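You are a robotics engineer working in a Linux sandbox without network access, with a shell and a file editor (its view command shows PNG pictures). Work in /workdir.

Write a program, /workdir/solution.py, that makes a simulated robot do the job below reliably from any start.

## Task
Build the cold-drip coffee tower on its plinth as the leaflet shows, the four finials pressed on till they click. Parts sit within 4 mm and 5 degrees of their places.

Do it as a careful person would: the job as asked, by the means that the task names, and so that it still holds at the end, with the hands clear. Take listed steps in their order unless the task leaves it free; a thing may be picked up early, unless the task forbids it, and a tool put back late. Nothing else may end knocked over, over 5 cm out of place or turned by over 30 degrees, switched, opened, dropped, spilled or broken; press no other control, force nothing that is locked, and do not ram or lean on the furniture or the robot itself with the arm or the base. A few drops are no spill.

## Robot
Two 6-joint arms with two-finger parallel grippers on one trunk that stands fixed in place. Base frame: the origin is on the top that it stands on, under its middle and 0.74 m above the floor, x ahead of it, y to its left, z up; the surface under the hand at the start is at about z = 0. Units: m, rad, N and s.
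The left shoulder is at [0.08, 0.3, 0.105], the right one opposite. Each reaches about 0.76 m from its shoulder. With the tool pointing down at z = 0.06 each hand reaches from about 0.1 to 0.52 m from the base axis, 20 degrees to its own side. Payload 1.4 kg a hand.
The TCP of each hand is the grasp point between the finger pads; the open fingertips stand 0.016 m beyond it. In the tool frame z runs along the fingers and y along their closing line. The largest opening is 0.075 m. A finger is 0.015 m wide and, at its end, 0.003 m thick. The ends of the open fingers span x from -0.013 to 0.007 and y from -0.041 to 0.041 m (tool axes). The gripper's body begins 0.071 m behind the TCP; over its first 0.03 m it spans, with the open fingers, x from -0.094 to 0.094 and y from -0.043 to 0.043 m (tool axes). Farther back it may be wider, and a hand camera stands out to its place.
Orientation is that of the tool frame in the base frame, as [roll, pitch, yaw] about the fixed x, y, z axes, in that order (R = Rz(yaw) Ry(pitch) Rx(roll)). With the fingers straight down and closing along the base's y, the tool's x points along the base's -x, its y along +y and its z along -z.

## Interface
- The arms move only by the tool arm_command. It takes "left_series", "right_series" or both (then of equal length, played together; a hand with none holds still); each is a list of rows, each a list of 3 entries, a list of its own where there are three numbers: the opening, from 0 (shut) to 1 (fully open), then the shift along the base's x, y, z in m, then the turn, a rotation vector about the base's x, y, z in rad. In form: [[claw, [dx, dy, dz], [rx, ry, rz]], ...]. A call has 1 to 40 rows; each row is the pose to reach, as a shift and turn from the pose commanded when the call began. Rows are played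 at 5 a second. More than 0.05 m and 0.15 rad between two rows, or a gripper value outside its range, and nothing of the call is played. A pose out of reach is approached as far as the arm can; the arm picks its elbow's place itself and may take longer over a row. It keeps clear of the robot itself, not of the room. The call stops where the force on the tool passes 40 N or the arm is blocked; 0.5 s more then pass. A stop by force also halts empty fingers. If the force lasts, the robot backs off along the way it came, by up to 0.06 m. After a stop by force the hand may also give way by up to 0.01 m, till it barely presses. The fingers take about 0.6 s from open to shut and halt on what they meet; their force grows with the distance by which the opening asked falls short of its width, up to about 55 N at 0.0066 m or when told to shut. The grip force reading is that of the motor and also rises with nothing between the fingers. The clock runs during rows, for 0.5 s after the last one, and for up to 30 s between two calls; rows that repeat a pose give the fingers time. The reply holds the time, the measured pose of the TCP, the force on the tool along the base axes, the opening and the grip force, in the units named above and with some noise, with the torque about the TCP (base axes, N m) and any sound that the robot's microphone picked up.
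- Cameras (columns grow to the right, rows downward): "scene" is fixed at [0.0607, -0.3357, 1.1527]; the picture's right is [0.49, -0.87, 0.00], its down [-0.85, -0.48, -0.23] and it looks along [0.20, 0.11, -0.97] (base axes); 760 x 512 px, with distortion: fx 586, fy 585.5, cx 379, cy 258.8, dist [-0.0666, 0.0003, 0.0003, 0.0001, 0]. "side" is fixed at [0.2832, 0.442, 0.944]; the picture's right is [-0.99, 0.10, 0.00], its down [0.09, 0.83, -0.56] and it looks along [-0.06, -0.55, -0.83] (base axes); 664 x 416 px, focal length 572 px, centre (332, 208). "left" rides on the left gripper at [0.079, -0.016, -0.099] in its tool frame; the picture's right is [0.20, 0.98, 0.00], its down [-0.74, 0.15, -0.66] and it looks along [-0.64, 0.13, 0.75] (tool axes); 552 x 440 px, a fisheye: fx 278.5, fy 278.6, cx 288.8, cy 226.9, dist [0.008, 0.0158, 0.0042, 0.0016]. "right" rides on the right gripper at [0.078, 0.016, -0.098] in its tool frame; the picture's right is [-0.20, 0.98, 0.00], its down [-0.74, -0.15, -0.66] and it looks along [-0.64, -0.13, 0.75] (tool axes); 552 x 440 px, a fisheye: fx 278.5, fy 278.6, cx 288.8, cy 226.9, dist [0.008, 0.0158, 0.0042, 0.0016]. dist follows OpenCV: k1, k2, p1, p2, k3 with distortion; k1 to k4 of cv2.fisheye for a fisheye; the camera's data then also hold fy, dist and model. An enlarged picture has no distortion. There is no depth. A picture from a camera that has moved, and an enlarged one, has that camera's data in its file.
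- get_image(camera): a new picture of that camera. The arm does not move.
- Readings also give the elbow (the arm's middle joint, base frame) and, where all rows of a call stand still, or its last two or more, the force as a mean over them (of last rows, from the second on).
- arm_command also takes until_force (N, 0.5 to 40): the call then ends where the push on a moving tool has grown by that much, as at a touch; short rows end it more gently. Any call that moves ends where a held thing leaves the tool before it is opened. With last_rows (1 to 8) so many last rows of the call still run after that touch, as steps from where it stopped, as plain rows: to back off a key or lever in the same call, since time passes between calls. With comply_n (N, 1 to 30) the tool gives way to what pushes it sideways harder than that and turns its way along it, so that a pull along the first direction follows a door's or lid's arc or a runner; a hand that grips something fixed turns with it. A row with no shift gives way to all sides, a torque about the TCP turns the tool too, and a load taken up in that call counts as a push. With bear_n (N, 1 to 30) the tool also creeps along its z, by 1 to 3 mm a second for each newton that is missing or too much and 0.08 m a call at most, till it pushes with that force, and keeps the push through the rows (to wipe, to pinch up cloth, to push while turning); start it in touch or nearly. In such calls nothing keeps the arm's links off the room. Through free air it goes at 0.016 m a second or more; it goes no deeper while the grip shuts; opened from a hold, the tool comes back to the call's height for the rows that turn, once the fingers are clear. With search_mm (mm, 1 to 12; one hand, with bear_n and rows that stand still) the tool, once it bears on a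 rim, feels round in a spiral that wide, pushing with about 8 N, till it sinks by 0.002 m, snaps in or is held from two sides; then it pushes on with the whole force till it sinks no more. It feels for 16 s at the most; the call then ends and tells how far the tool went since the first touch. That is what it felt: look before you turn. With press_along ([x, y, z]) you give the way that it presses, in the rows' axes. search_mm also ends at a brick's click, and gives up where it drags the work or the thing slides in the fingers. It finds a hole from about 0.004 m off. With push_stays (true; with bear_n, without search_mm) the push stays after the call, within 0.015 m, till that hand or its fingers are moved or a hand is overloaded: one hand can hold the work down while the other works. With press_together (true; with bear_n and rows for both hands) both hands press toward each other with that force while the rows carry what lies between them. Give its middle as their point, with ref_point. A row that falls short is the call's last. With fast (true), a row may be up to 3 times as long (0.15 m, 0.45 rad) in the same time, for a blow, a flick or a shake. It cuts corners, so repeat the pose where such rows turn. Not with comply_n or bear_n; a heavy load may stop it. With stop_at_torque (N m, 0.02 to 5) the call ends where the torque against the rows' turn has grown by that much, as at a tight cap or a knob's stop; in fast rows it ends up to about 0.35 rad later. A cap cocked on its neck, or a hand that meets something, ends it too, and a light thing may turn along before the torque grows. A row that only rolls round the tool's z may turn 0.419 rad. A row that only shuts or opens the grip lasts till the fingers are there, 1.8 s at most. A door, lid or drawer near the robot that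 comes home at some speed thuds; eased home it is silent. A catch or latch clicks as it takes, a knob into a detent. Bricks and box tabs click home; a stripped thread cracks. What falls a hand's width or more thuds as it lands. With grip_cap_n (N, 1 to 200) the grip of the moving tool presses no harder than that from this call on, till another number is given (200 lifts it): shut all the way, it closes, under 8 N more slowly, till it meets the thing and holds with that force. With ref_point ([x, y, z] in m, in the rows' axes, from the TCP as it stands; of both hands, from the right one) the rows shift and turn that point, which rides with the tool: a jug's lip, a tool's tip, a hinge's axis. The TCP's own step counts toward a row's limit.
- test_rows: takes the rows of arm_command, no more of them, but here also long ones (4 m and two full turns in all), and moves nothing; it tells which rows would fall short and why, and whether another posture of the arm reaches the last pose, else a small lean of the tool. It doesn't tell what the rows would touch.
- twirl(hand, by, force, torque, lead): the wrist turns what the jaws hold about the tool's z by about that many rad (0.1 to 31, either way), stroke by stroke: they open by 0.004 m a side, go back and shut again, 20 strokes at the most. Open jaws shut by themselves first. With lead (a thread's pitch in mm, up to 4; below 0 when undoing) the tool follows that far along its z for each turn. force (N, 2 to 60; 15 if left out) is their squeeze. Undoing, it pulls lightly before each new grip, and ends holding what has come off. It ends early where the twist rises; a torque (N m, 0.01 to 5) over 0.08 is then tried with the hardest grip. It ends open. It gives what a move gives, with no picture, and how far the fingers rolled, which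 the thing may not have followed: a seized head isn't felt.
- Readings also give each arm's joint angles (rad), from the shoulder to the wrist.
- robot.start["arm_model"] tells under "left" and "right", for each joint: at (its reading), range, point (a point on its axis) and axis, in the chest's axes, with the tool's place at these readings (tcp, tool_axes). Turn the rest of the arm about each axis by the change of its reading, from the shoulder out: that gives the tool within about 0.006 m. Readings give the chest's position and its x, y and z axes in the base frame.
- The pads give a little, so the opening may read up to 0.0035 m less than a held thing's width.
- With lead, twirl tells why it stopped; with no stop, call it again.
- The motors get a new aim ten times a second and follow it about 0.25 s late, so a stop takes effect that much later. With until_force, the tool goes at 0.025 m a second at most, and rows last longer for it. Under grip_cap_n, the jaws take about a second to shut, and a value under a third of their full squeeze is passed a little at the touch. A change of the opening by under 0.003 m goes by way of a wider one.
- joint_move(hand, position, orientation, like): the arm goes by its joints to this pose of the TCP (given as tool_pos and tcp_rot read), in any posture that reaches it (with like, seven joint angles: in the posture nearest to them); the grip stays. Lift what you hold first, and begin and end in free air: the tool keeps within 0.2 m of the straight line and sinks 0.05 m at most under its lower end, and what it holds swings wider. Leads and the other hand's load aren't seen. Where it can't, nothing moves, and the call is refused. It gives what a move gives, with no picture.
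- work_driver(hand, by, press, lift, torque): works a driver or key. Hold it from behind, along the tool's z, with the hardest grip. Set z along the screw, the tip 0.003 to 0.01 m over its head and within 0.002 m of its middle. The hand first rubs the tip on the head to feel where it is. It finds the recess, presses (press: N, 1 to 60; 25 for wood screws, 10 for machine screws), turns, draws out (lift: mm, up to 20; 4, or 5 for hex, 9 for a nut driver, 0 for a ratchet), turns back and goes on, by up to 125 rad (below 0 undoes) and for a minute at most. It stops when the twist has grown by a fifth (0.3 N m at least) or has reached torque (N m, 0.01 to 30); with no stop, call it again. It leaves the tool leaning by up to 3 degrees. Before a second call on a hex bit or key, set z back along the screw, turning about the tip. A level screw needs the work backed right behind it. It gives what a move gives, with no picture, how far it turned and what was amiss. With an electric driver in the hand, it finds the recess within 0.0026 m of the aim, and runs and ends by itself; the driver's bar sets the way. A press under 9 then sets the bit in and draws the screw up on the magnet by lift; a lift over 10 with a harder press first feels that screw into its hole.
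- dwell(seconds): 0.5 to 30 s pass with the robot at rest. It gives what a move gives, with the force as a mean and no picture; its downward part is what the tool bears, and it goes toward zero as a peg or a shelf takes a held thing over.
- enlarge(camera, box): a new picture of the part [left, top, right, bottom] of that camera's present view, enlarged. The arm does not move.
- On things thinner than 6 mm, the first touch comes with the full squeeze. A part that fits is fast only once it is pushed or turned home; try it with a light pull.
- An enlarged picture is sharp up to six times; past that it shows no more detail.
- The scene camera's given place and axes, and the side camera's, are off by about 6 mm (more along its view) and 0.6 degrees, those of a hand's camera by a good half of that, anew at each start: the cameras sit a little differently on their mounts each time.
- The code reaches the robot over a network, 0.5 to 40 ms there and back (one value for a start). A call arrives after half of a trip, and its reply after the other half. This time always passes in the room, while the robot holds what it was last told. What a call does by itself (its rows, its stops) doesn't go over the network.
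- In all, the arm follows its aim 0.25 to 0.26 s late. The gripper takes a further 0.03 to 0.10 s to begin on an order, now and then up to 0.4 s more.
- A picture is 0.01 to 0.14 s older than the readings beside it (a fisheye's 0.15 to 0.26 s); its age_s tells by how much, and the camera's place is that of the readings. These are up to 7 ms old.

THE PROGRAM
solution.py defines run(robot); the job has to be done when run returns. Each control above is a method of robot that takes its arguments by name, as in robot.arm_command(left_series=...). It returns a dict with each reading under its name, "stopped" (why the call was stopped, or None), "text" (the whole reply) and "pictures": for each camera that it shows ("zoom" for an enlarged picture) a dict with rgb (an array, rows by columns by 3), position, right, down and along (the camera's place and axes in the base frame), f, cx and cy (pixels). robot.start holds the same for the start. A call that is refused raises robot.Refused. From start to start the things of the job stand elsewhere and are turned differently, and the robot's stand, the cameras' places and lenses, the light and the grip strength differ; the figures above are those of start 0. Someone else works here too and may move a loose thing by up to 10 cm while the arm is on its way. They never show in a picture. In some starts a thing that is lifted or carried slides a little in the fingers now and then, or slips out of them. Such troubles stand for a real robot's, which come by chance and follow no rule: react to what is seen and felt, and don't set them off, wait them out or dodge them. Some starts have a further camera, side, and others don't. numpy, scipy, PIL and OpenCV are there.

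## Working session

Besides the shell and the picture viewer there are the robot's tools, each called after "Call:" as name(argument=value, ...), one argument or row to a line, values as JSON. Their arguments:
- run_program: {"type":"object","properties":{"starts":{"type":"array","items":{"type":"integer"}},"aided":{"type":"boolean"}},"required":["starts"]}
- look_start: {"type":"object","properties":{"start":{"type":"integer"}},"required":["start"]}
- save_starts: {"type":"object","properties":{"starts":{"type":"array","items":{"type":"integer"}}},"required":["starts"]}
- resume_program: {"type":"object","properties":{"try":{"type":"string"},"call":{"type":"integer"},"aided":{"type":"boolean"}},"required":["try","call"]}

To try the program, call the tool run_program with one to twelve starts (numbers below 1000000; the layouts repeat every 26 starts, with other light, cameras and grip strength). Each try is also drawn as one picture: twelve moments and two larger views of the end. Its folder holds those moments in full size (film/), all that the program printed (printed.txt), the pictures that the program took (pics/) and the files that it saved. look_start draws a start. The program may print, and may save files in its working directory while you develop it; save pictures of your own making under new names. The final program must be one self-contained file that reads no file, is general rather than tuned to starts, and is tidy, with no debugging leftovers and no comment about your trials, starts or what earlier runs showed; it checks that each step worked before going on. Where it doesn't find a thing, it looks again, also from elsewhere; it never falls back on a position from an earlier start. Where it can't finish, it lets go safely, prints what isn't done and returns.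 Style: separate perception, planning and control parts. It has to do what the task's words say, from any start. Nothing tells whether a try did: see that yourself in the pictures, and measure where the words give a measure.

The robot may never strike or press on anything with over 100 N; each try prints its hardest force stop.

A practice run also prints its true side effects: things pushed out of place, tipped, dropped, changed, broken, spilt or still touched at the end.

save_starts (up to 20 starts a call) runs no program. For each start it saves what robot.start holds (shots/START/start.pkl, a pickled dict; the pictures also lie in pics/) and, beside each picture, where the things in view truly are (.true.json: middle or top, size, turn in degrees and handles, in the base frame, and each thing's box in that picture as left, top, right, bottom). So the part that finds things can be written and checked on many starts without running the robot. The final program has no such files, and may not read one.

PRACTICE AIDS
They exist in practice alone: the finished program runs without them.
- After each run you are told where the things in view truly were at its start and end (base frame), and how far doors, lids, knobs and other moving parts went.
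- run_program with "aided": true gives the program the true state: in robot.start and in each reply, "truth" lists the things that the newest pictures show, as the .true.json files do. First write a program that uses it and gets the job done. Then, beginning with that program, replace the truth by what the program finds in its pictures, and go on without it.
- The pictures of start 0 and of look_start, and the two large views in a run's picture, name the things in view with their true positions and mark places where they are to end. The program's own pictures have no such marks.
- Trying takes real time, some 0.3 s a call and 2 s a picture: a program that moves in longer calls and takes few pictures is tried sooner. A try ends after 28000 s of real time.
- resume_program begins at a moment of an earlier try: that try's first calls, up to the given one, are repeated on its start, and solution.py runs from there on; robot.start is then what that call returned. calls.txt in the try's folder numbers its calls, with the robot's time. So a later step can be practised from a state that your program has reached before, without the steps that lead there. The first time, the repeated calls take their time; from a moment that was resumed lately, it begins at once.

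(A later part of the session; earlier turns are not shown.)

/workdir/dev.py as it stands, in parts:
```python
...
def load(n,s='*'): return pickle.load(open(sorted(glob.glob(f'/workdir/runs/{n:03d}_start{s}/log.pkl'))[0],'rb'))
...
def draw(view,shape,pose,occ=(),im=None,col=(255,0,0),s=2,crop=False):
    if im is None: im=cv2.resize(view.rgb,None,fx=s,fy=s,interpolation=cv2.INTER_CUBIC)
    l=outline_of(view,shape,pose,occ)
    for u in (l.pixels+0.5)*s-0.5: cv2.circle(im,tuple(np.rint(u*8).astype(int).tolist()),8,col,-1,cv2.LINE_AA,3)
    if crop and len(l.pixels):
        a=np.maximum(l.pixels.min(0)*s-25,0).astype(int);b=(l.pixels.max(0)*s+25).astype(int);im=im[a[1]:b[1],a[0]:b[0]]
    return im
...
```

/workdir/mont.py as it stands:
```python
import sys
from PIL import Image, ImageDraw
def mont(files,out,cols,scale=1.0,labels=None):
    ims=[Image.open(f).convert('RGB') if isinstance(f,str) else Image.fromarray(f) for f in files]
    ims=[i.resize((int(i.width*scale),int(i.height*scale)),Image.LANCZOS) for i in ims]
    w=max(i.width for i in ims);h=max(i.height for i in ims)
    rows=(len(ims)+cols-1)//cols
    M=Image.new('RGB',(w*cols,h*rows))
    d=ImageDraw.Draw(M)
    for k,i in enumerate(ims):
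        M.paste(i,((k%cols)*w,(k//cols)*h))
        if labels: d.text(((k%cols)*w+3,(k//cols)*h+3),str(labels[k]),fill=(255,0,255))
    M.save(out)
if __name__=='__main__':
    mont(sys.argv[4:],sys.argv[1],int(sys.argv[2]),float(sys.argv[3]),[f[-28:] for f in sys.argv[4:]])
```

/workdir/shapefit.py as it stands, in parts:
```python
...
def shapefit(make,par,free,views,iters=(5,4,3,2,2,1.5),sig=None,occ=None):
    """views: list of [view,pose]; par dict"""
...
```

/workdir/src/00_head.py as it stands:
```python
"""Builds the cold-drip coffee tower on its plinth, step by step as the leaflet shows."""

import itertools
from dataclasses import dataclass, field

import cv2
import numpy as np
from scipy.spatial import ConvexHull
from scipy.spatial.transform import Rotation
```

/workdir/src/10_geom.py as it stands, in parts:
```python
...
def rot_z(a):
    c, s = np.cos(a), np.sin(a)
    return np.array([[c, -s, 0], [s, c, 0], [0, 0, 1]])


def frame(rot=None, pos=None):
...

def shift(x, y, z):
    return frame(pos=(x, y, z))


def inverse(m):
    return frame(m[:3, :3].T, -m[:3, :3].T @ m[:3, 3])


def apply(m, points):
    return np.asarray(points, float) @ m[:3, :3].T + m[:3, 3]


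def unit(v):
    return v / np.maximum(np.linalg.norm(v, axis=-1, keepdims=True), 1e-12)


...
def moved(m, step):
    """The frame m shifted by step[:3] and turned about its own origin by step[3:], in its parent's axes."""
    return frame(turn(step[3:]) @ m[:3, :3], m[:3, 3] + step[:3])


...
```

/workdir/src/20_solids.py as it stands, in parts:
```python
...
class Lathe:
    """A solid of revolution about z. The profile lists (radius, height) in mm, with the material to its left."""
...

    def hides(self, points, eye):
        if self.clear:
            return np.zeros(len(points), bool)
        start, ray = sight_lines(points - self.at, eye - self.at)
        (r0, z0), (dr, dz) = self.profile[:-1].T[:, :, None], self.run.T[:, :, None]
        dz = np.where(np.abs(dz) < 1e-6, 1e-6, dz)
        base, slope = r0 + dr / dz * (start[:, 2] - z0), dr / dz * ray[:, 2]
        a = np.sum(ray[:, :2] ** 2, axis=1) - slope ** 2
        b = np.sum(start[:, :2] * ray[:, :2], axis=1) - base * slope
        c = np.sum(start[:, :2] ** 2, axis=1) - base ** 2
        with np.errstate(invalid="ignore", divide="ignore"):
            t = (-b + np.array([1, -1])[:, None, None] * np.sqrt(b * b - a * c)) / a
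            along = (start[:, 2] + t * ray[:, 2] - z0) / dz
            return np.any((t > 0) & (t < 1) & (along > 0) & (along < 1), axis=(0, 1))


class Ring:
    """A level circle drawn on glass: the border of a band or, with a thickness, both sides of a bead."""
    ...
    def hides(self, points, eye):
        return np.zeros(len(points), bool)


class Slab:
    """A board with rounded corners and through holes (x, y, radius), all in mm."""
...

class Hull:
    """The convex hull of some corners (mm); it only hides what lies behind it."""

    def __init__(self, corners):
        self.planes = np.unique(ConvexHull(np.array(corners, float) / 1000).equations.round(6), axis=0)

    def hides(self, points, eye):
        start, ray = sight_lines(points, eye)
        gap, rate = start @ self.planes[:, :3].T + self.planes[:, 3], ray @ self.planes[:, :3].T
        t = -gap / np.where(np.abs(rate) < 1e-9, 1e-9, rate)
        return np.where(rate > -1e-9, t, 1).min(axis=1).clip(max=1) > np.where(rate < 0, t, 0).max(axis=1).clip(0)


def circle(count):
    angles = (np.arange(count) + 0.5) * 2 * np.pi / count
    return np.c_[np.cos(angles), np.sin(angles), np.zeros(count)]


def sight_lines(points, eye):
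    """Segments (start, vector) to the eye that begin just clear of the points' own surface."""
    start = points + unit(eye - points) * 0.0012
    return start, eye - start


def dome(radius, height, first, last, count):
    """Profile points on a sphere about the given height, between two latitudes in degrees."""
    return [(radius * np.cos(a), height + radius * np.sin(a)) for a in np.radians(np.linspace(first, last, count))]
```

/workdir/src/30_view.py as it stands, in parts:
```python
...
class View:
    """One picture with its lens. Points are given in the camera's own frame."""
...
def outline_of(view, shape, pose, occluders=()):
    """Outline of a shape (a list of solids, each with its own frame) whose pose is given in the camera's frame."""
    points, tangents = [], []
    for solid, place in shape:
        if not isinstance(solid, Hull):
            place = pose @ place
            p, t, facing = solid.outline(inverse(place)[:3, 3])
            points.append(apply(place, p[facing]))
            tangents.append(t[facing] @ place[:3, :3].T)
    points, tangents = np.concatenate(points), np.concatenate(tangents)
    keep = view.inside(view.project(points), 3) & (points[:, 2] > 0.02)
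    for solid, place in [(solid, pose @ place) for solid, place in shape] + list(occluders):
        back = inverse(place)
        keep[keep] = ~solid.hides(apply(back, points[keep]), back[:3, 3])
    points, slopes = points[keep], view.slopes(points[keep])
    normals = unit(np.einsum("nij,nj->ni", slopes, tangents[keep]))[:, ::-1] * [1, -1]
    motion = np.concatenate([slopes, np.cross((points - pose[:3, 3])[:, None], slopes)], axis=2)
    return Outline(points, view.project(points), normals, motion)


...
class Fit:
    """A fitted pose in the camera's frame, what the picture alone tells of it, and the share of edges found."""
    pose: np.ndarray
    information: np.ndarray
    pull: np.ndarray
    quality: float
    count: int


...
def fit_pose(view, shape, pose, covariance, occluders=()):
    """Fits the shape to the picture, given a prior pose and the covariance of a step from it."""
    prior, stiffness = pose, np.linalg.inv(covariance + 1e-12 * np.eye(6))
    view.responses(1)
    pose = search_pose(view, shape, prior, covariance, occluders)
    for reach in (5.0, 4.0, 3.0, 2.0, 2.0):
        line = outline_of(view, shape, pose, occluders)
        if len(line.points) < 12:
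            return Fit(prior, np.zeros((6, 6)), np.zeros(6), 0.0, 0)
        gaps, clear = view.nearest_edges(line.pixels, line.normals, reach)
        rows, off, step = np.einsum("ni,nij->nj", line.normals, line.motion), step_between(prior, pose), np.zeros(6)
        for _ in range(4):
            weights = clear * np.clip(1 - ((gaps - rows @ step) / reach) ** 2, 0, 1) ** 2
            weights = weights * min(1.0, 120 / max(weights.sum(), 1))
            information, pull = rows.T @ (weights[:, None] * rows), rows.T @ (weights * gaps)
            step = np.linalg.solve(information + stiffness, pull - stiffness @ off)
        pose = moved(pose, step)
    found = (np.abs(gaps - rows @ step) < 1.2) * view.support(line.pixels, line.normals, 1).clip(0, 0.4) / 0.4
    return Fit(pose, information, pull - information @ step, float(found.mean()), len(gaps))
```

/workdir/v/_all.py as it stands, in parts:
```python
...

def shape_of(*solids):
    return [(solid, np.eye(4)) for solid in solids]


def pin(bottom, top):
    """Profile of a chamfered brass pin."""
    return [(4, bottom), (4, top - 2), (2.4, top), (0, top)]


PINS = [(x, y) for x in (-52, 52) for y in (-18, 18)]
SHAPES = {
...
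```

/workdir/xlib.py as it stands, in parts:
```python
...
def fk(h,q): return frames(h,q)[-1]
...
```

```bash
cd /workdir && python3 - <<'E'
s=open('src/20_solids.py').read()
a=s.index('class Hull:');b=s.index('    def hides(self, points, eye):\n        start, ray = sight_lines(points, eye)\n        gap')
s=s[:a]+'''class Hull:
    """The convex hull of some corners in mm. Its outline is its silhouette."""

    def __init__(self, corners):
        hull = ConvexHull(np.array(corners, float) / 1000)
        self.planes, self.edges = hull.equations, []
        for face, others in enumerate(hull.neighbors):
            for other in others[others > face]:
                self.edges.append((face, other, *hull.points[np.intersect1d(*hull.simplices[[face, other]])]))

    def outline(self, eye):
        front, points, tangents = self.planes @ np.r_[eye, 1] > 0, [], []
        for face, other, a, b in self.edges:
            if front[face] != front[other]:
                count = int(np.linalg.norm(b - a) / 0.0007) + 1
                points.append(a + np.outer((np.arange(count) + 0.5) / count, b - a))
                tangents.append(np.tile(unit(b - a), (count, 1)))
        points = np.concatenate(points)
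        return points, np.concatenate(tangents), np.ones(len(points), bool)

'''+s[b:]
s+='''

def shape_of(*solids):
    """A shape is a list of solids, each with its own frame."""
    return [(solid, np.eye(4)) for solid in solids]


def placed(shape, pose):
    return [(solid, pose @ place) for solid, place in shape]
'''
open('src/20_solids.py','w').write(s)
s=open('src/30_view.py').read()
s=s.replace('''    """Outline of a shape (a list of solids, each with its own frame) whose pose is given in the camera's frame."""
    points, tangents = [], []
    for solid, place in shape:
        if not isinstance(solid, Hull):
            place = pose @ place
            p, t, facing = solid.outline(inverse(place)[:3, 3])
            points.append(apply(place, p[facing]))
            tangents.append(t[facing] @ place[:3, :3].T)
''','''    """Outline of a shape whose pose is given in the camera's frame, as are those of the solids that may hide it."""
    points, tangents = [], []
    for solid, place in placed(shape, pose):
        p, t, facing = solid.outline(inverse(place)[:3, 3])
        points.append(apply(place, p[facing]))
        tangents.append(t[facing] @ place[:3, :3].T)
''')
s=s.replace("in [(solid, pose @ place) for solid, place in shape] + list(occluders):","in placed(shape, pose) + list(occluders):")
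s=s.replace('''    quality: float
    count: int
''','''    quality: float
    points: np.ndarray
''').replace("np.zeros(6), 0.0, 0)","np.zeros(6), 0.0, line.points)").replace("float(found.mean()), len(gaps))","float(found.mean()), line.points)")
open('src/30_view.py','w').write(s)
s=open('src/10_geom.py').read()
s=s.replace('''def shift(x, y, z):''','''def spin(angle):
    return frame(rot_z(angle))


def skew(v):
    """The matrix of the cross product with v."""
    return np.array([[0, -v[2], v[1]], [v[2], 0, -v[0]], [-v[1], v[0], 0]])


def carried(lever):
    """How a step of a frame shows at a point that lies lever away from its origin."""
    return np.block([[np.eye(3), -skew(lever)], [np.zeros((3, 3)), np.eye(3)]])


def variances(*deviations):
    return np.diag(np.square(np.concatenate([np.atleast_1d(d) for d in deviations])))


def shift(x, y, z):''')
open('src/10_geom.py','w').write(s)
E
cat > src/25_parts.py <<'E'
# ---------------------------------------------------------------- the kit

@dataclass(eq=False)
class Kind:
    """A kind of thing, in mm about the middle of its foot.

    blocks: its bulk as upright prisms (half length, half width, corner radius, bore radius, bottom, top).
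    grip: the height of the fingertips' ends on it, and its width there.
    """
    name: str
    shape: list
    blocks: list
    grip: tuple = (0, 0)
    squeeze: float = 200.0
    round: bool = True

    def __post_init__(self):
        self.blocks, self.grip = np.array(self.blocks, float) / 1000, np.array(self.grip, float) / 1000
        self.height = self.blocks[:, 5].max()
        self.radius = (np.hypot(self.blocks[:, 0], self.blocks[:, 1]) + self.blocks[:, 2]).max()


def pin(bottom, top):
    """Profile of a chamfered brass pin."""
    return [(3.9, bottom), (3.9, top - 1.6), (2.4, top), (0, top)]


def drum(radius, bottom, top, bore=0):
    return 0, 0, radius, bore, bottom, top


PINS = [(x, y) for x in (-52, 52) for y in (-18, 18)]
RACK_PINS = [(x, y) for y in (-27, 27) for x in (-104, -52, 0, 52)]
RACK_CUP = (104, 27)

PLINTH = Kind("plinth", shape_of(
    Slab(168.8, 95.1, 4, 18), Lathe([(31, 18), (33, 18), (33, 24), (31, 24), (31, 18), (33, 18)]),
    *[Lathe([(0, 18), (3.8, 18), (3.8, 27.8), (2.9, 29), (0, 29)], at) for at in PINS]),
    [(84, 47, 1, 0, 0, 18), (52, 18, 4, 0, 18, 29), drum(33, 18, 24)], round=False)
RACK = Kind("rack", shape_of(Slab(247, 90, 0, 9), Lathe([(0, 9), (11, 9), (11, 24), (0, 24)], RACK_CUP)),
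            [(123, 45, 1, 0, 0, 9), (104, 27, 11, 0, 9, 24)], round=False)
LEG = Kind("wooden leg", shape_of(Lathe([(0, 0), (8.2, 0), (8.2, 84)] + pin(84, 105))),
           [drum(8.5, 0, 84), drum(4, 84, 105)], (64, 17))
POST = Kind("brass post", shape_of(Lathe([(0, 0), (6.75, 0), (6.75, 78)] + pin(78, 98))),
            [drum(7, 0, 78), drum(4, 78, 98)], (58, 14))
SHELF = Kind("shelf", shape_of(Slab(131.7, 57.8, 0.15, 9.85, 8, [(0, 0, 15.5)] + [(x, y, 4.6) for x, y in PINS])),
             [(58, 21, 8, 15.5, 0, 10)], (2, 58), round=False)
CARAFE = Kind("carafe", shape_of(
    Lathe([(0, 0), (28.4, 0), (28.4, 44.6), (22, 62), (0, 62)], clear=True, plain=(2, 3)),
    Ring(21.5, 61, 2.25), Ring(28.5, 28), Ring(28.5, 42.1)),
    [drum(28.5, 0, 54), drum(23, 54, 62)], (24, 57), squeeze=30)
CYLINDER = Kind("coffee cylinder", shape_of(
    Lathe([(5.3, 0), (15, 0), (15, 14.6), (5.3, 14.6), (5.3, 0)]),
    Lathe([(0, 14.6), (24, 14.6), (24, 66), (0, 66)], clear=True, plain=(2,)),
    Ring(22.7, 64.9, 2.2), Ring(24.1, 48.2, 0.7)),
    [drum(15, 0, 15), drum(24, 15, 66, 21.5)], (42, 48), squeeze=30)
FLASK = Kind("water flask", shape_of(
    Lathe([(5.3, 0), (15, 0), (15, 14.6), (5.3, 14.6), (5.3, 0)]),
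    Lathe([(0, 14.6), (28.4, 14.6), (28.4, 72), (0, 72)], clear=True, plain=(2,)),
    Ring(27.1, 70.9, 2.2), *[Ring(28.45, z, 0.75) for z in (30.6, 42.6, 54.6)]),
    [drum(15, 0, 15), drum(28.5, 15, 72, 26)], (48, 57), squeeze=30)
FILTER = Kind("drip filter", shape_of(
    Lathe([(0, 0), (19.6, 0), (19.6, 6.3), (3, 6.3), (3, 46), (6, 46), (6, 58.5), (4.5, 60), (0, 60)])),
    [drum(19.5, 0, 6.5), drum(6, 6.5, 60)], (47, 12))
NEEDLE = Kind("valve needle", shape_of(Lathe([(0, 0), (3.9, 0), (3.9, 13.5), (9, 13.5), (9, 16.5)] + pin(16.5, 94))),
              [drum(9, 13, 17), drum(4, 0, 94)], (76, 8))
LID = Kind("lid", shape_of(
    Lathe([(4.8, 0), (23.9, 0), (23.9, 5.8), (29, 5.8), (29, 9.9), (11, 9.9), (11, 24), (4.8, 24), (4.8, 0)])),
    [drum(29, 0, 10), drum(11, 10, 24)], (12.5, 22))
FINIAL = Kind("finial", shape_of(Lathe([(0, 0), (7.6, 0)] + dome(9.5, 14.8, -37, 90, 12), plain=(2,))),
              [drum(9.5, 0, 24.3)], (8, 19))
E
cat > src/35_build.py <<'E'
# ---------------------------------------------------------------- the robot's build

SIDES = {"left": 1, "right": -1}
LOWER = np.array([-2.583, -1.536, 0.035, -1.536, -1.536, -2.06])
UPPER = np.array([2.583, 2.06, 3.054, 1.536, 1.536, 2.06])
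AXES = np.array([(0, 0, 1), (0, 1, 0), (0, 1, 0), (0, 1, 0), (0, 0, -1), (1, 0, 0)], float)
ZEROS = np.array([0, 0, -np.pi / 2, 0, 0, 0])
LINKS = np.array([(0, 0, 0), (0.02, 0, 0), (0, 0, 0.264), (0.245, 0, 0.06), (0.074, 0, 0), (0, 0, 0)])
TOOL = frame([[0, 0, 1], [0, 1, 0], [-1, 0, 0]], (0.1663, 0, -0.044))
MASSES = np.array([0, 1.0, 1.0, 0.45, 0.4, 0.7])
CENTRES = np.array([(0, 0, 0), (0, 0, 0.13), (0.12, 0, 0.055), (0.05, 0, 0.03), (0, 0, 0), (0.07, 0, 0)])
WIDEST = 0.075

FINGER_END = Hull([(7, 0, 16), (-5, 0, 16), (6.3, 2.6, 15.5), (-4.5, 2.6, 15.5),
                   (7.5, 0, -10), (-30, 0, -10), (5, 7.4, -10), (-26, 7.4, -10)])
FINGER_ROOT = Hull([(8.5, -0.3, -8), (-29, -0.3, -8), (6, 7.6, -8), (-26, 7.6, -8),
                    (10, -0.3, -56), (-75, -0.3, -56), (6, 29, -46), (-75, 29, -46), (6, 29, -56)])
PALM = Hull(list(itertools.product((-94, 12), (-50, 50), (-52, -80))))
FINGER_BALLS = [(x, y, z, radius) for z, y, radius, xs in (
    (14, 1.3, 2, (-4, 0.5, 5)), (8, 1.9, 2.6, (-10, -3, 4.5)), (0, 2.6, 3.2, (-18, -11, -3, 4)),
    (-10, 3.7, 4.2, (-26, -16, -6, 3.5)), (-22, 7, 7.5, (-33, -22, -10, 1)), (-34, 10, 10.5, (-45, -31, -16, -2)),
    (-50, 14, 14, (-80, -62, -44, -25, -5))) for x in xs]
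PALM_BALLS = [(x, y, -68, 17) for x in (-80, -55, -30, -4) for y in (-29, 0, 29)] + [
    (-44, 0, -100, 33), (-44, 0, -130, 33), (-44, 0, -166, 36), (-86, 0, -95, 17)]
CAMERA_BALLS = [(87, 16, -108, 19), (62, 12, -110, 10), (42, 9, -112, 10), (22, 6, -114, 10), (2, 3, -116, 10)]
ARM_BALLS = {1: [(0, 0, 130, 42), (0, 0, 200, 42), (0, 0, 264, 50)],
             2: [(60, 0, 55, 42), (125, 0, 60, 38), (185, 0, 60, 38), (245, 0, 60, 42)],
             3: [(40, 0, 45, 36), (74, 0, 50, 40)]}


def shoulder(hand):
    return np.array([0.06, 0.3 * SIDES[hand], 0.105])


def link_frames(hand, joints, errors=np.zeros((6, 6))):
    """The frames of the six links and of the tool, for any array of postures."""
    angles = (np.asarray(joints) + ZEROS)[..., None, None]
    chain = [frame(pos=shoulder(hand))]
    for j, axis in enumerate(AXES):
        joint = np.zeros(angles.shape[:-3] + (4, 4)) + np.eye(4)
        angle, cross = angles[..., j, :, :], skew(axis)
        joint[..., :3, :3] += np.sin(angle) * cross + (1 - np.cos(angle)) * (cross @ cross)
        chain.append(chain[-1] @ moved(frame(pos=LINKS[j]), errors[j]) @ joint)
    return np.stack(chain[1:] + [chain[-1] @ TOOL], axis=-3)


def tool_pose(hand, joints):
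    return link_frames(hand, joints)[..., 6, :, :]


def joints_for(hand, poses):
    """The elbow-up posture for any array of tool poses; NaN where the arm is too short."""
    wrist = poses @ inverse(TOOL)
    x, y, z = np.moveaxis(wrist[..., :3, 3] - shoulder(hand), -1, 0)
    swing = np.arctan2(y, x)
    c, s = np.cos(swing)[..., None], np.sin(swing)[..., None]
    ahead, aside, up = (c * wrist[..., 0, :3] + s * wrist[..., 1, :3], c * wrist[..., 1, :3] - s * wrist[..., 0, :3],
                        wrist[..., 2, :3])
    pitch = np.arctan2(-up[..., 0], ahead[..., 0])
    out, rise = np.hypot(x, y) - LINKS[1, 0] - LINKS[4, 0] * np.cos(pitch), z + LINKS[4, 0] * np.sin(pitch)
    upper, fore = np.linalg.norm(LINKS[2:4], axis=1)
    with np.errstate(invalid="ignore"):
        bend = np.arccos((out ** 2 + rise ** 2 - upper ** 2 - fore ** 2) / (2 * upper * fore))
    lean = np.arctan2(out, rise) - np.arctan2(fore * np.sin(bend), upper + fore * np.cos(bend))
    elbow = bend + np.arctan2(LINKS[3, 2], LINKS[3, 0])
    return np.stack([swing, lean, elbow, pitch - lean - elbow + np.pi / 2, -np.arcsin(np.clip(aside[..., 0], -1, 1)),
                     np.arctan2(-aside[..., 2], aside[..., 1])], axis=-1)


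def joint_margin(joints):
    return np.nan_to_num(np.minimum(joints - LOWER, UPPER - joints).min(axis=-1), nan=-1)


def joint_slopes(frames, point):
    """The step at a point on the hand for a unit turn of each joint, in columns."""
    axes = np.einsum("jab,jb->ja", frames[:6, :3, :3], AXES)
    return np.r_[np.cross(axes, point - frames[:6, :3, 3]).T, axes.T]


def gravity_torques(frames):
    centres = np.einsum("jab,jb->ja", frames[:6, :3, :3], CENTRES) + frames[:6, :3, 3]
    return -9.81 * sum(MASSES[k] * joint_slopes(frames, centres[k])[2] * (np.arange(6) <= k) for k in range(6))


def finger_shape(solid, opening):
    return [(solid, np.diag([1.0, side, 1, 1]) @ shift(0, opening / 2, 0)) for side in (1, -1)]


def hand_balls(hand, opening):
    """Balls (x, y, z, radius) that cover the hand, in the tool's frame."""
    finger = np.array(FINGER_BALLS, float) + [0, opening * 500, 0, 0]
    camera = np.array(CAMERA_BALLS) * [1, -SIDES[hand], 1, 1]
    return np.r_[finger, finger * [1, -1, 1, 1], PALM_BALLS, camera] / 1000


def robot_balls(frames, on_tool):
    """Centres and radii of balls that cover the arm and what rides on the tool, for any array of link frames."""
    groups = [(6, on_tool)] + [(link, np.array(balls) / 1000) for link, balls in ARM_BALLS.items()]
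    centres = [balls[:, :3] @ np.swapaxes(frames[..., k, :3, :3], -1, -2) + frames[..., k, None, :3, 3]
               for k, balls in groups]
    return np.concatenate(centres, axis=-2), np.concatenate([balls[:, 3] for _, balls in groups])
E
cat > src/40_belief.py <<'E'
# ---------------------------------------------------------------- perception: one joint estimate of robot and things

class Belief:
    """A Kalman filter over the errors of its members. Links are pairs of a member and a Jacobian."""

    def __init__(self):
        self.covariance, self.members = np.zeros((0, 0)), []

    def enrol(self, member, covariance):
        member.index = len(self.covariance) + np.arange(len(covariance))
        self.covariance = block_diag(self.covariance, covariance)
        self.members.append(member)

    def _rows(self, links):
        rows = np.zeros((6, len(self.covariance)))
        for member, slopes in links:
            rows[:, member.index] += slopes
        return rows

    def spread(self, links):
        rows = self._rows(links)
        return rows @ self.covariance @ rows.T

    def rebase(self, index, links, noise):
        """From now on the six errors at index are those that the links give, plus fresh noise."""
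        rows = self._rows(links)
        cross = rows @ self.covariance
        self.covariance[index, :], self.covariance[:, index] = cross, cross.T
        self.covariance[np.ix_(index, index)] = cross @ rows.T + noise

    def observe(self, links, information, pull):
        rows = self._rows(links)
        cross = self.covariance @ rows.T
        gain = cross @ np.linalg.inv(np.eye(6) + information @ rows @ cross)
        self.covariance -= gain @ information @ cross.T
        self.covariance = (self.covariance + self.covariance.T) / 2
        for member in self.members:
            member.nudge(gain[member.index] @ pull)


class Body:
    """A thing with its pose: in the base frame, or in the frame of the camera of the hand that holds it."""

    def __init__(self, belief, kind, pose, covariance):
        self.kind, self.pose, self.holder, self.seated = kind, pose, None, False
        belief.enrol(self, covariance)

    def nudge(self, step):
        self.pose = moved(self.pose, step)


class FixedCamera:
    def __init__(self, belief, name, view):
        self.name, self.lens, self.pose = name, view, view.told_pose
        belief.enrol(self, variances([0.007] * 3, [0.01] * 3))

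    def nudge(self, step):
        self.pose = moved(self.pose, step)

    def locate(self, view=None):
        return self.pose, np.eye(6)


class HandCamera:
    """The camera on a hand, with the arm's errors that set its true place apart from the one that is read.

    The errors are: each link's frame, each joint's give under gravity, its play to the side of the load and
    to the side of its last motion, the camera's mount, and a rest that fades as the arm moves.
    """
    FRAMES, GIVE, PLAY, LAG, MOUNT, REST = (slice(a, b) for a, b in itertools.pairwise((0, 36, 42, 48, 54, 60, 66)))
    REST_SPREAD = variances([0.0008] * 3, [0.004] * 3)

    def __init__(self, belief, hand, view, told_tool):
        self.belief, self.name, self.lens = belief, hand, view
        self.told_mount = inverse(told_tool) @ view.told_pose
        self.errors, self.joints, self.way, self.opening = np.zeros(66), joints_for(hand, told_tool), np.zeros(6), WIDEST
        frames = np.c_[np.full((6, 3), 0.0015), 0.006 + 0.035 * np.abs(AXES)]
        frames[0] = 0.006, 0.006, 0.004, 0.013, 0.013, 0.04
        belief.enrol(self, block_diag(variances(frames.ravel(), [0, 0.003, 0.003, 0.015, 0.015, 0.015], [0.005] * 6,
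                                                [0.0025] + [0.001] * 5, [0.003] * 3, [0.007] * 3), self.REST_SPREAD))

    def nudge(self, step):
        self.errors += step

    def track(self, joints, opening):
        """Takes in a new reading."""
        change = joints - self.joints
        self.way = np.clip(self.way + change / 0.003, -1, 1)
        self.joints, self.opening = joints, opening
        self.loosen(np.linalg.norm(change))

    def loosen(self, travel):
        kept = np.exp(-travel / 0.8)
        slopes = np.eye(66)[self.REST] * kept
        self.errors[self.REST] *= kept
        self.belief.rebase(self.index[self.REST], [(self, slopes)], (1 - kept ** 2) * self.REST_SPREAD)

    @property
    def mount(self):
        return moved(self.told_mount, self.errors[self.MOUNT])

    def _loads(self, joints):
        torques = gravity_torques(link_frames(self.name, joints))
        return np.array([torques, np.tanh(torques / 0.05), self.way])

    def _frames(self, joints):
        give = np.sum(self._loads(joints) * self.errors[self.GIVE.start:self.LAG.stop].reshape(3, 6), axis=0)
        return link_frames(self.name, joints + give, self.errors[self.FRAMES].reshape(6, 6))

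    def tool(self, joints=None):
        """The true pose of the tool at these readings."""
        return moved(self._frames(self.joints if joints is None else joints)[6], self.errors[self.REST])

    def readings_for(self, pose):
        """The joint readings at which the tool truly has this pose."""
        aim = joints = joints_for(self.name, pose)
        for _ in range(4):
            if np.all(np.isfinite(joints)):
                joints = joints + aim - joints_for(self.name, self.tool(joints))
        return joints

    def locate(self, view=None):
        """The camera's pose, at the view's readings if one is given, and how it moves with the errors."""
        joints = self.joints if view is None else joints_for(self.name, view.told_pose @ inverse(self.told_mount))
        frames, tool = self._frames(joints), self.tool(joints)
        pose = tool @ self.mount
        parents = [np.eye(3)] + list(frames[:5, :3, :3])
        columns = [carried(pose[:3, 3] - frames[j, :3, 3]) @ block_diag(parents[j], parents[j]) for j in range(6)]
        columns += [joint_slopes(frames, pose[:3, 3]) * load for load in self._loads(joints)]
        columns += [block_diag(tool[:3, :3], tool[:3, :3]), carried(pose[:3, 3] - tool[:3, 3])]
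        return pose, np.concatenate(columns, axis=1)
E
python3 - <<'E'
s=open('/workdir/src/00_head.py').read()
s=s.replace("from scipy.spatial import ConvexHull","from scipy.linalg import block_diag\nfrom scipy.spatial import ConvexHull").replace("dataclass, field","dataclass")
open('/workdir/src/00_head.py','w').write(s)
E
cat > g4.py <<'E'
from dev import *
q=np.random.default_rng(0).uniform(-1,1,(5,6))*.5+[0,.5,1.2,.5,0,0]
print(np.abs(tool_pose('left',q)-[xl.fk('left',x) for x in q]).max(),np.abs(joints_for('left',tool_pose('left',q))-q).max())
ims=[]
for s in range(13):
  r=pickle.load(open(f'shots/{s}/start.pkl','rb'));o=[]
  for h in ('left','right'):
    v=View(r['pictures'][h]);P=inverse(v.told_pose)@xl.pose(r,h);w=r[h+'_grip_width']
    J=carried(P[:3,3]);occ=lambda P:placed(finger_shape(FINGER_ROOT,w),P)
    f=fit_pose(v,finger_shape(FINGER_END,w),P,J@variances([.003]*3,[.007]*3)@J.T,occ(P))
    f=fit_pose(v,finger_shape(FINGER_END,w),f.pose,J@variances([.002]*3,[.007]*3)@J.T,occ(f.pose))
    o+=[((inverse(P)@f.pose)[:3,3]*1000).round(1),round(f.quality,2)]
    if s<2: ims.append(draw(v,finger_shape(FINGER_END,w),f.pose,occ(f.pose),s=3,crop=True))
  print(s,*o)
mont(ims,'v/a.png',2,1)
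E
python3 g4.py
```

```text
0.0 1.1102230246251565e-15
0 [-1.   3.5 -3.9] 0.91 [-8.1  0.5  4.6] 0.85
1 [-0.2  1.9 -0. ] 0.8 [ 7.4  1.4 -4. ] 0.94
2 [ 7.1 -2.1 -0.9] 0.88 [-1.1  3.  -0.5] 0.93
3 [-1.5 -1.  -5.5] 0.94 [ 2.   0.  -0.2] 0.96
4 [-2.8 -0.5  1.5] 0.95 [-0.4  0.2 -1.5] 0.9
5 [-0.2 -4.6  1.7] 0.92 [-2.4 -1.8 -1.7] 0.92
6 [-2.5 -2.  -2.3] 0.92 [-1.5  1.9  6.3] 0.93
7 [ 0.3  0.9 -2.9] 0.95 [ 1.1 -0.6 -3.3] 0.88
8 [-0.8  3.6 -3.3] 0.93 [-0.3 -2.6  4.6] 0.96
9 [-1.3  0.   1.3] 0.84 [-4.4 -2.3  1.5] 0.93
10 [ 0.5 -0.8 -0.2] 0.87 [ 1.1 -2.5  2.5] 0.94
11 [0.3 1.1 1.1] 0.94 [-1.6 -1.3 -3.8] 0.87
12 [ 1.5 -0.1 -5.7] 0.87 [-1.6 -0.5  3.7] 0.94
```

View /workdir/v/a.png

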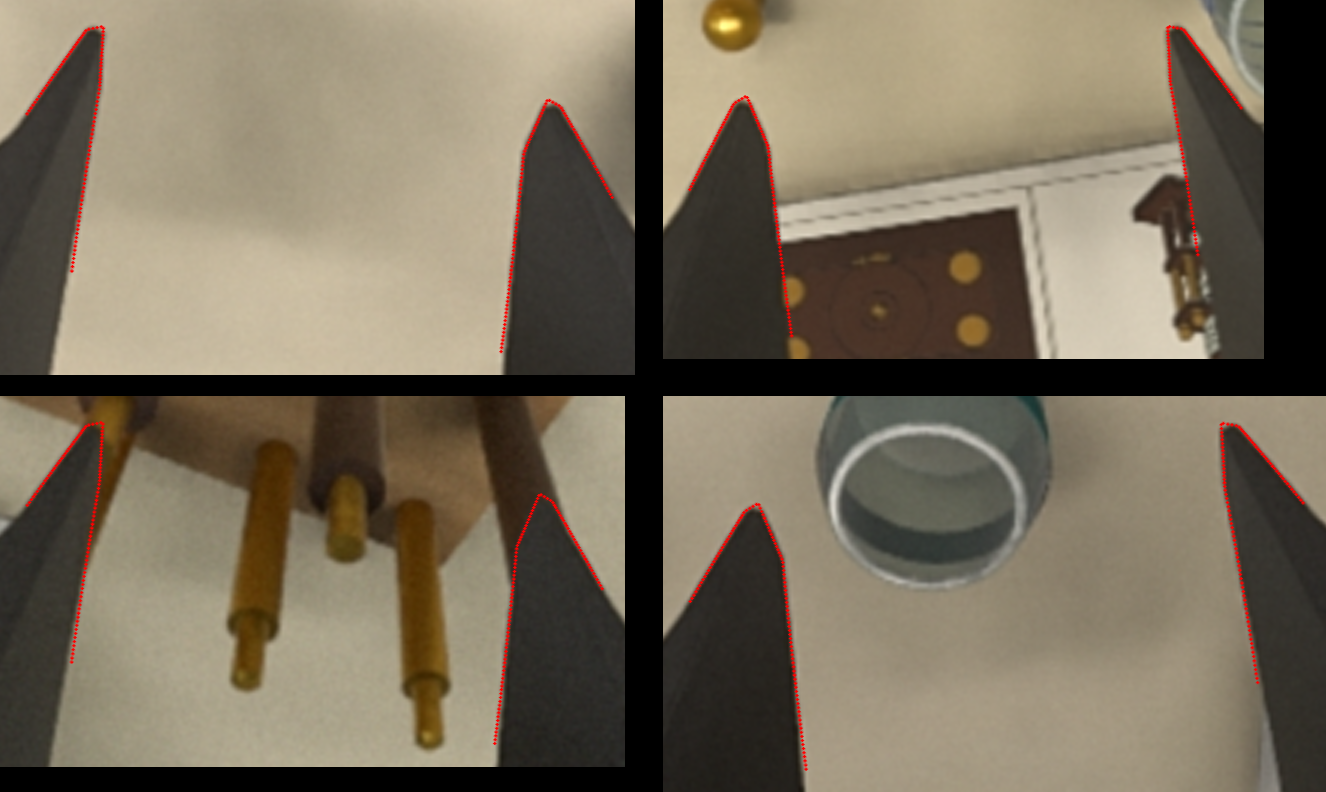

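```bash
cd /workdir && sed -i 's/RACK_CUP = (104, 27)/RACK_CUP = (104, 0)/' src/25_parts.py && cat >> dev.py <<'E'
def truth(s):
    T={}
    for f in glob.glob(f'/workdir/shots/{s}/pics/*.true.json'):
        for t in json.load(open(f))['things']: T[(t['name'],tuple(t['centre']))]=t
    return list(T.values())
def start(s): return pickle.load(open(f'/workdir/shots/{s}/start.pkl','rb'))
def rack_of(T):
    n=[t for t in T if t['name']=='valve needle'][0];R=rot_z(np.radians(n['yaw']));return frame(R,np.r_[n['centre'][:2],0]-R@[.104,0,0])
E
cat > g5.py <<'E'
from shapefit import *
def make(p):
    sh=[(Slab(p['L'],p['W'],0,p['H']),shift(p['x']/1000,p['y']/1000,0)),(Lathe([(0,p['H']),(p['r'],p['H']),(p['r'],p['h']),(0,p['h'])],RACK_CUP),np.eye(4))]
    for i,(x,y) in enumerate(RACK_PINS): sh+=placed((LEG if i<4 else POST).shape,shift(x/1000,y/1000,.009))
    return sh+placed(NEEDLE.shape,shift(.104,0,.010))
par=dict(L=247,W=90,H=9,x=0,y=0,r=11,h=24);views=[];occ=[]
for s in range(13):
    T=truth(s);W=rack_of(T);r=start(s)
    if s<3: print(np.round([apply(inverse(W),t['centre'])[:2]*1000 for t in T if t['name'] in('wooden leg','brass post')]).tolist())
    v=View(r['pictures']['left']);P=inverse(v.told_pose)@W;J=carried(P[:3,3]);Tl=inverse(v.told_pose)@xl.pose(r,'left')
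    o=placed(finger_shape(FINGER_END,.075)+finger_shape(FINGER_ROOT,.075)+shape_of(PALM),Tl)
    f=fit_pose(v,make(par),P,J@variances([.012]*3,[.05]*3)@J.T,o);f=fit_pose(v,make(par),f.pose,J@variances([.004]*3,[.02]*3)@J.T,o)
    print(s,round(f.quality,2),len(f.points),end='; ')
    if f.quality>.55 and len(f.points)>700: views.append([v,f.pose]);occ.append(o)
par=shapefit(make,par,list(par),views,occ=occ)
mont([draw(v,make(par),P,o,crop=True) for (v,P),o in list(zip(views,occ))[:4]],'v/a.png',2,.9)
E
python3 g5.py
```

```text
[[-104.0, -26.0], [-103.0, 27.0], [-52.0, -26.0], [-52.0, 28.0], [-0.0, -27.0], [1.0, 28.0], [52.0, -27.0], [52.0, 28.0]]
0 0.79 1177; [[-103.0, -28.0], [-105.0, 26.0], [-52.0, -28.0], [-52.0, 27.0], [0.0, -27.0], [-1.0, 27.0], [52.0, -27.0], [52.0, 27.0]]
1 0.77 2276; [[-104.0, -26.0], [-103.0, 28.0], [-52.0, -26.0], [-52.0, 29.0], [-0.0, -26.0], [0.0, 27.0], [52.0, -26.0], [52.0, 27.0]]
2 0.73 369; 3 0.76 570; 4 0.87 729; 5 0.78 2411; 6 0.8 2406; 7 0.72 799; 8 0.85 2540; 9 0.0 0; 10 0.8 2284; 11 0.78 1541; 12 0.0 7; L=249.81(0.14) W=89.74(0.07) H=8.31(0.10) x=-0.98(0.07) y=-0.20(0.05) r=10.81(0.08) h=22.76(0.23)
```

View /workdir/v/a.png

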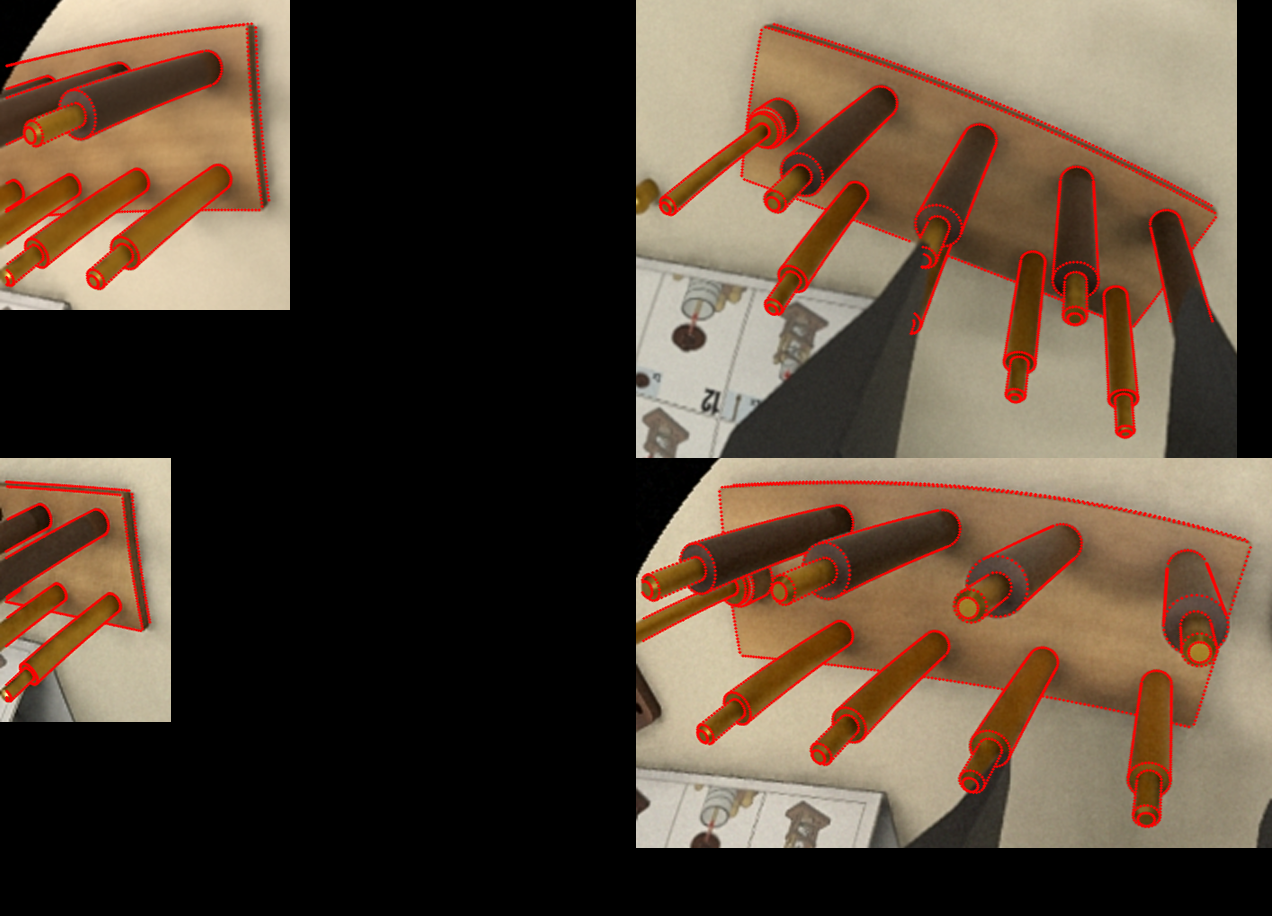

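```bash
cd /workdir && python3 - <<'E'
s=open('src/25_parts.py').read()
s=s.replace("(-104, -52, 0, 52)","(-103, -51, 1, 53)").replace("RACK_CUP = (104, 0)","RACK_CUP = (105, 0)").replace("Slab(247, 90, 0, 9), Lathe([(0, 9), (11, 9), (11, 24), (0, 24)], RACK_CUP)","Slab(249.8, 89.8, 0, 8.4), Lathe([(0, 8.4), (10.8, 8.4), (10.8, 22.8), (0, 22.8)], RACK_CUP)").replace("(123, 45, 1, 0, 0, 9)","(124, 44, 1, 0, 0, 9)")
open('src/25_parts.py','w').write(s)
E
sed -i 's/R@\[.104,0,0\]/R@[.105,0,0]/' dev.py
cat > g6.py <<'E'
from dev import *
for run,s in ((5,8),(6,34),(7,8)):
  L=load(run,s)
  for h in ('left','right'):
    R=[]
    for l in L['log']:
        if l['name']!='arm_command' or h+'_series' not in l['args']: continue
        r=l['last'];P=xl.pose(r,h);q=joints_for(h,P);c=joints_for(h,l['cmd'][h]);F=link_frames(h,q)
        R.append((c-q,joint_slopes(F,P[:3,3]).T@np.r_[r[h+'_force'],r[h+'_torque']]))
    if len(R)<12: continue
    e,t=(np.array(x) for x in zip(*R))
    print(run,h,*['%.1f(%.2f,%.2f)'%(-np.polyfit(e[:,j],t[:,j],1)[0],np.corrcoef(e[:,j],t[:,j])[0,1],t[:,j].std()) for j in range(6)])
print(load(7)['log'][5]['r']['text'])
E
python3 g6.py
```

```text
5 left 23.3(-0.48,0.25) 2.9(-0.10,0.40) 73.6(-0.76,0.81) -6.4(0.12,0.56) -5.9(0.45,0.11) 6.4(-0.62,0.08)
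5 right 25.2(-0.52,0.24) 10.6(-0.28,0.44) 59.3(-0.70,0.83) -25.8(0.38,0.56) -3.2(0.26,0.11) 6.4(-0.53,0.09)
6 left 17.0(-0.58,0.21) -35.9(0.78,0.49) 85.3(-0.79,1.10) -32.6(0.46,0.71) -8.2(0.47,0.14) 6.5(-0.70,0.09)
6 right 16.7(-0.38,0.21) 3.6(-0.09,0.35) 51.5(-0.45,0.74) -12.8(0.18,0.49) -4.4(0.28,0.11) 4.4(-0.49,0.05)
7 right 7.4(-0.15,0.20) 11.4(-0.22,0.37) 21.1(-0.25,0.68) 10.0(-0.14,0.47) -0.5(0.03,0.10) 3.7(-0.44,0.04)
clock: 11.8
left_tool_pos: [0.2987, 0.3485, 0.25]
left_tcp_rot: [-3.138, 0.688, -3.131]
left_force: [1.5, -0.4, 1.4]
left_torque: [0.02, 0.07, 0.05]
left_grip_width: 0.075
left_finger_force: 0.1
left_joint angles: [-0.281, -0.442, 0.0, 1.752, 1.162, 1.398, -0.211]
left_elbow: [-0.029, 0.2742, 0.344]
right_tool_pos: [0.2649, -0.01, 0.1434]
right_tcp_rot: [3.136, 0.162, -2.243]
right_force: [0.3, -0.9, 1.5]
right_torque: [0.0, 0.01, 0.02]
right_grip_width: 0.075
right_finger_force: 0.0
right_joint angles: [0.951, 0.347, 0.0, 1.326, 1.306, 1.574, 0.052]
right_elbow: [0.1239, -0.21, 0.3531]
right joints allow a turn about the tool's z of: [2.094, -2.094]
chest position: [0.0, 0.0001, 0.1051]
chest axes: [[1.0, 0.0, 0.0], [0.0, 1.0, 0.0], [0.0, 0.0, 1.0]]
```

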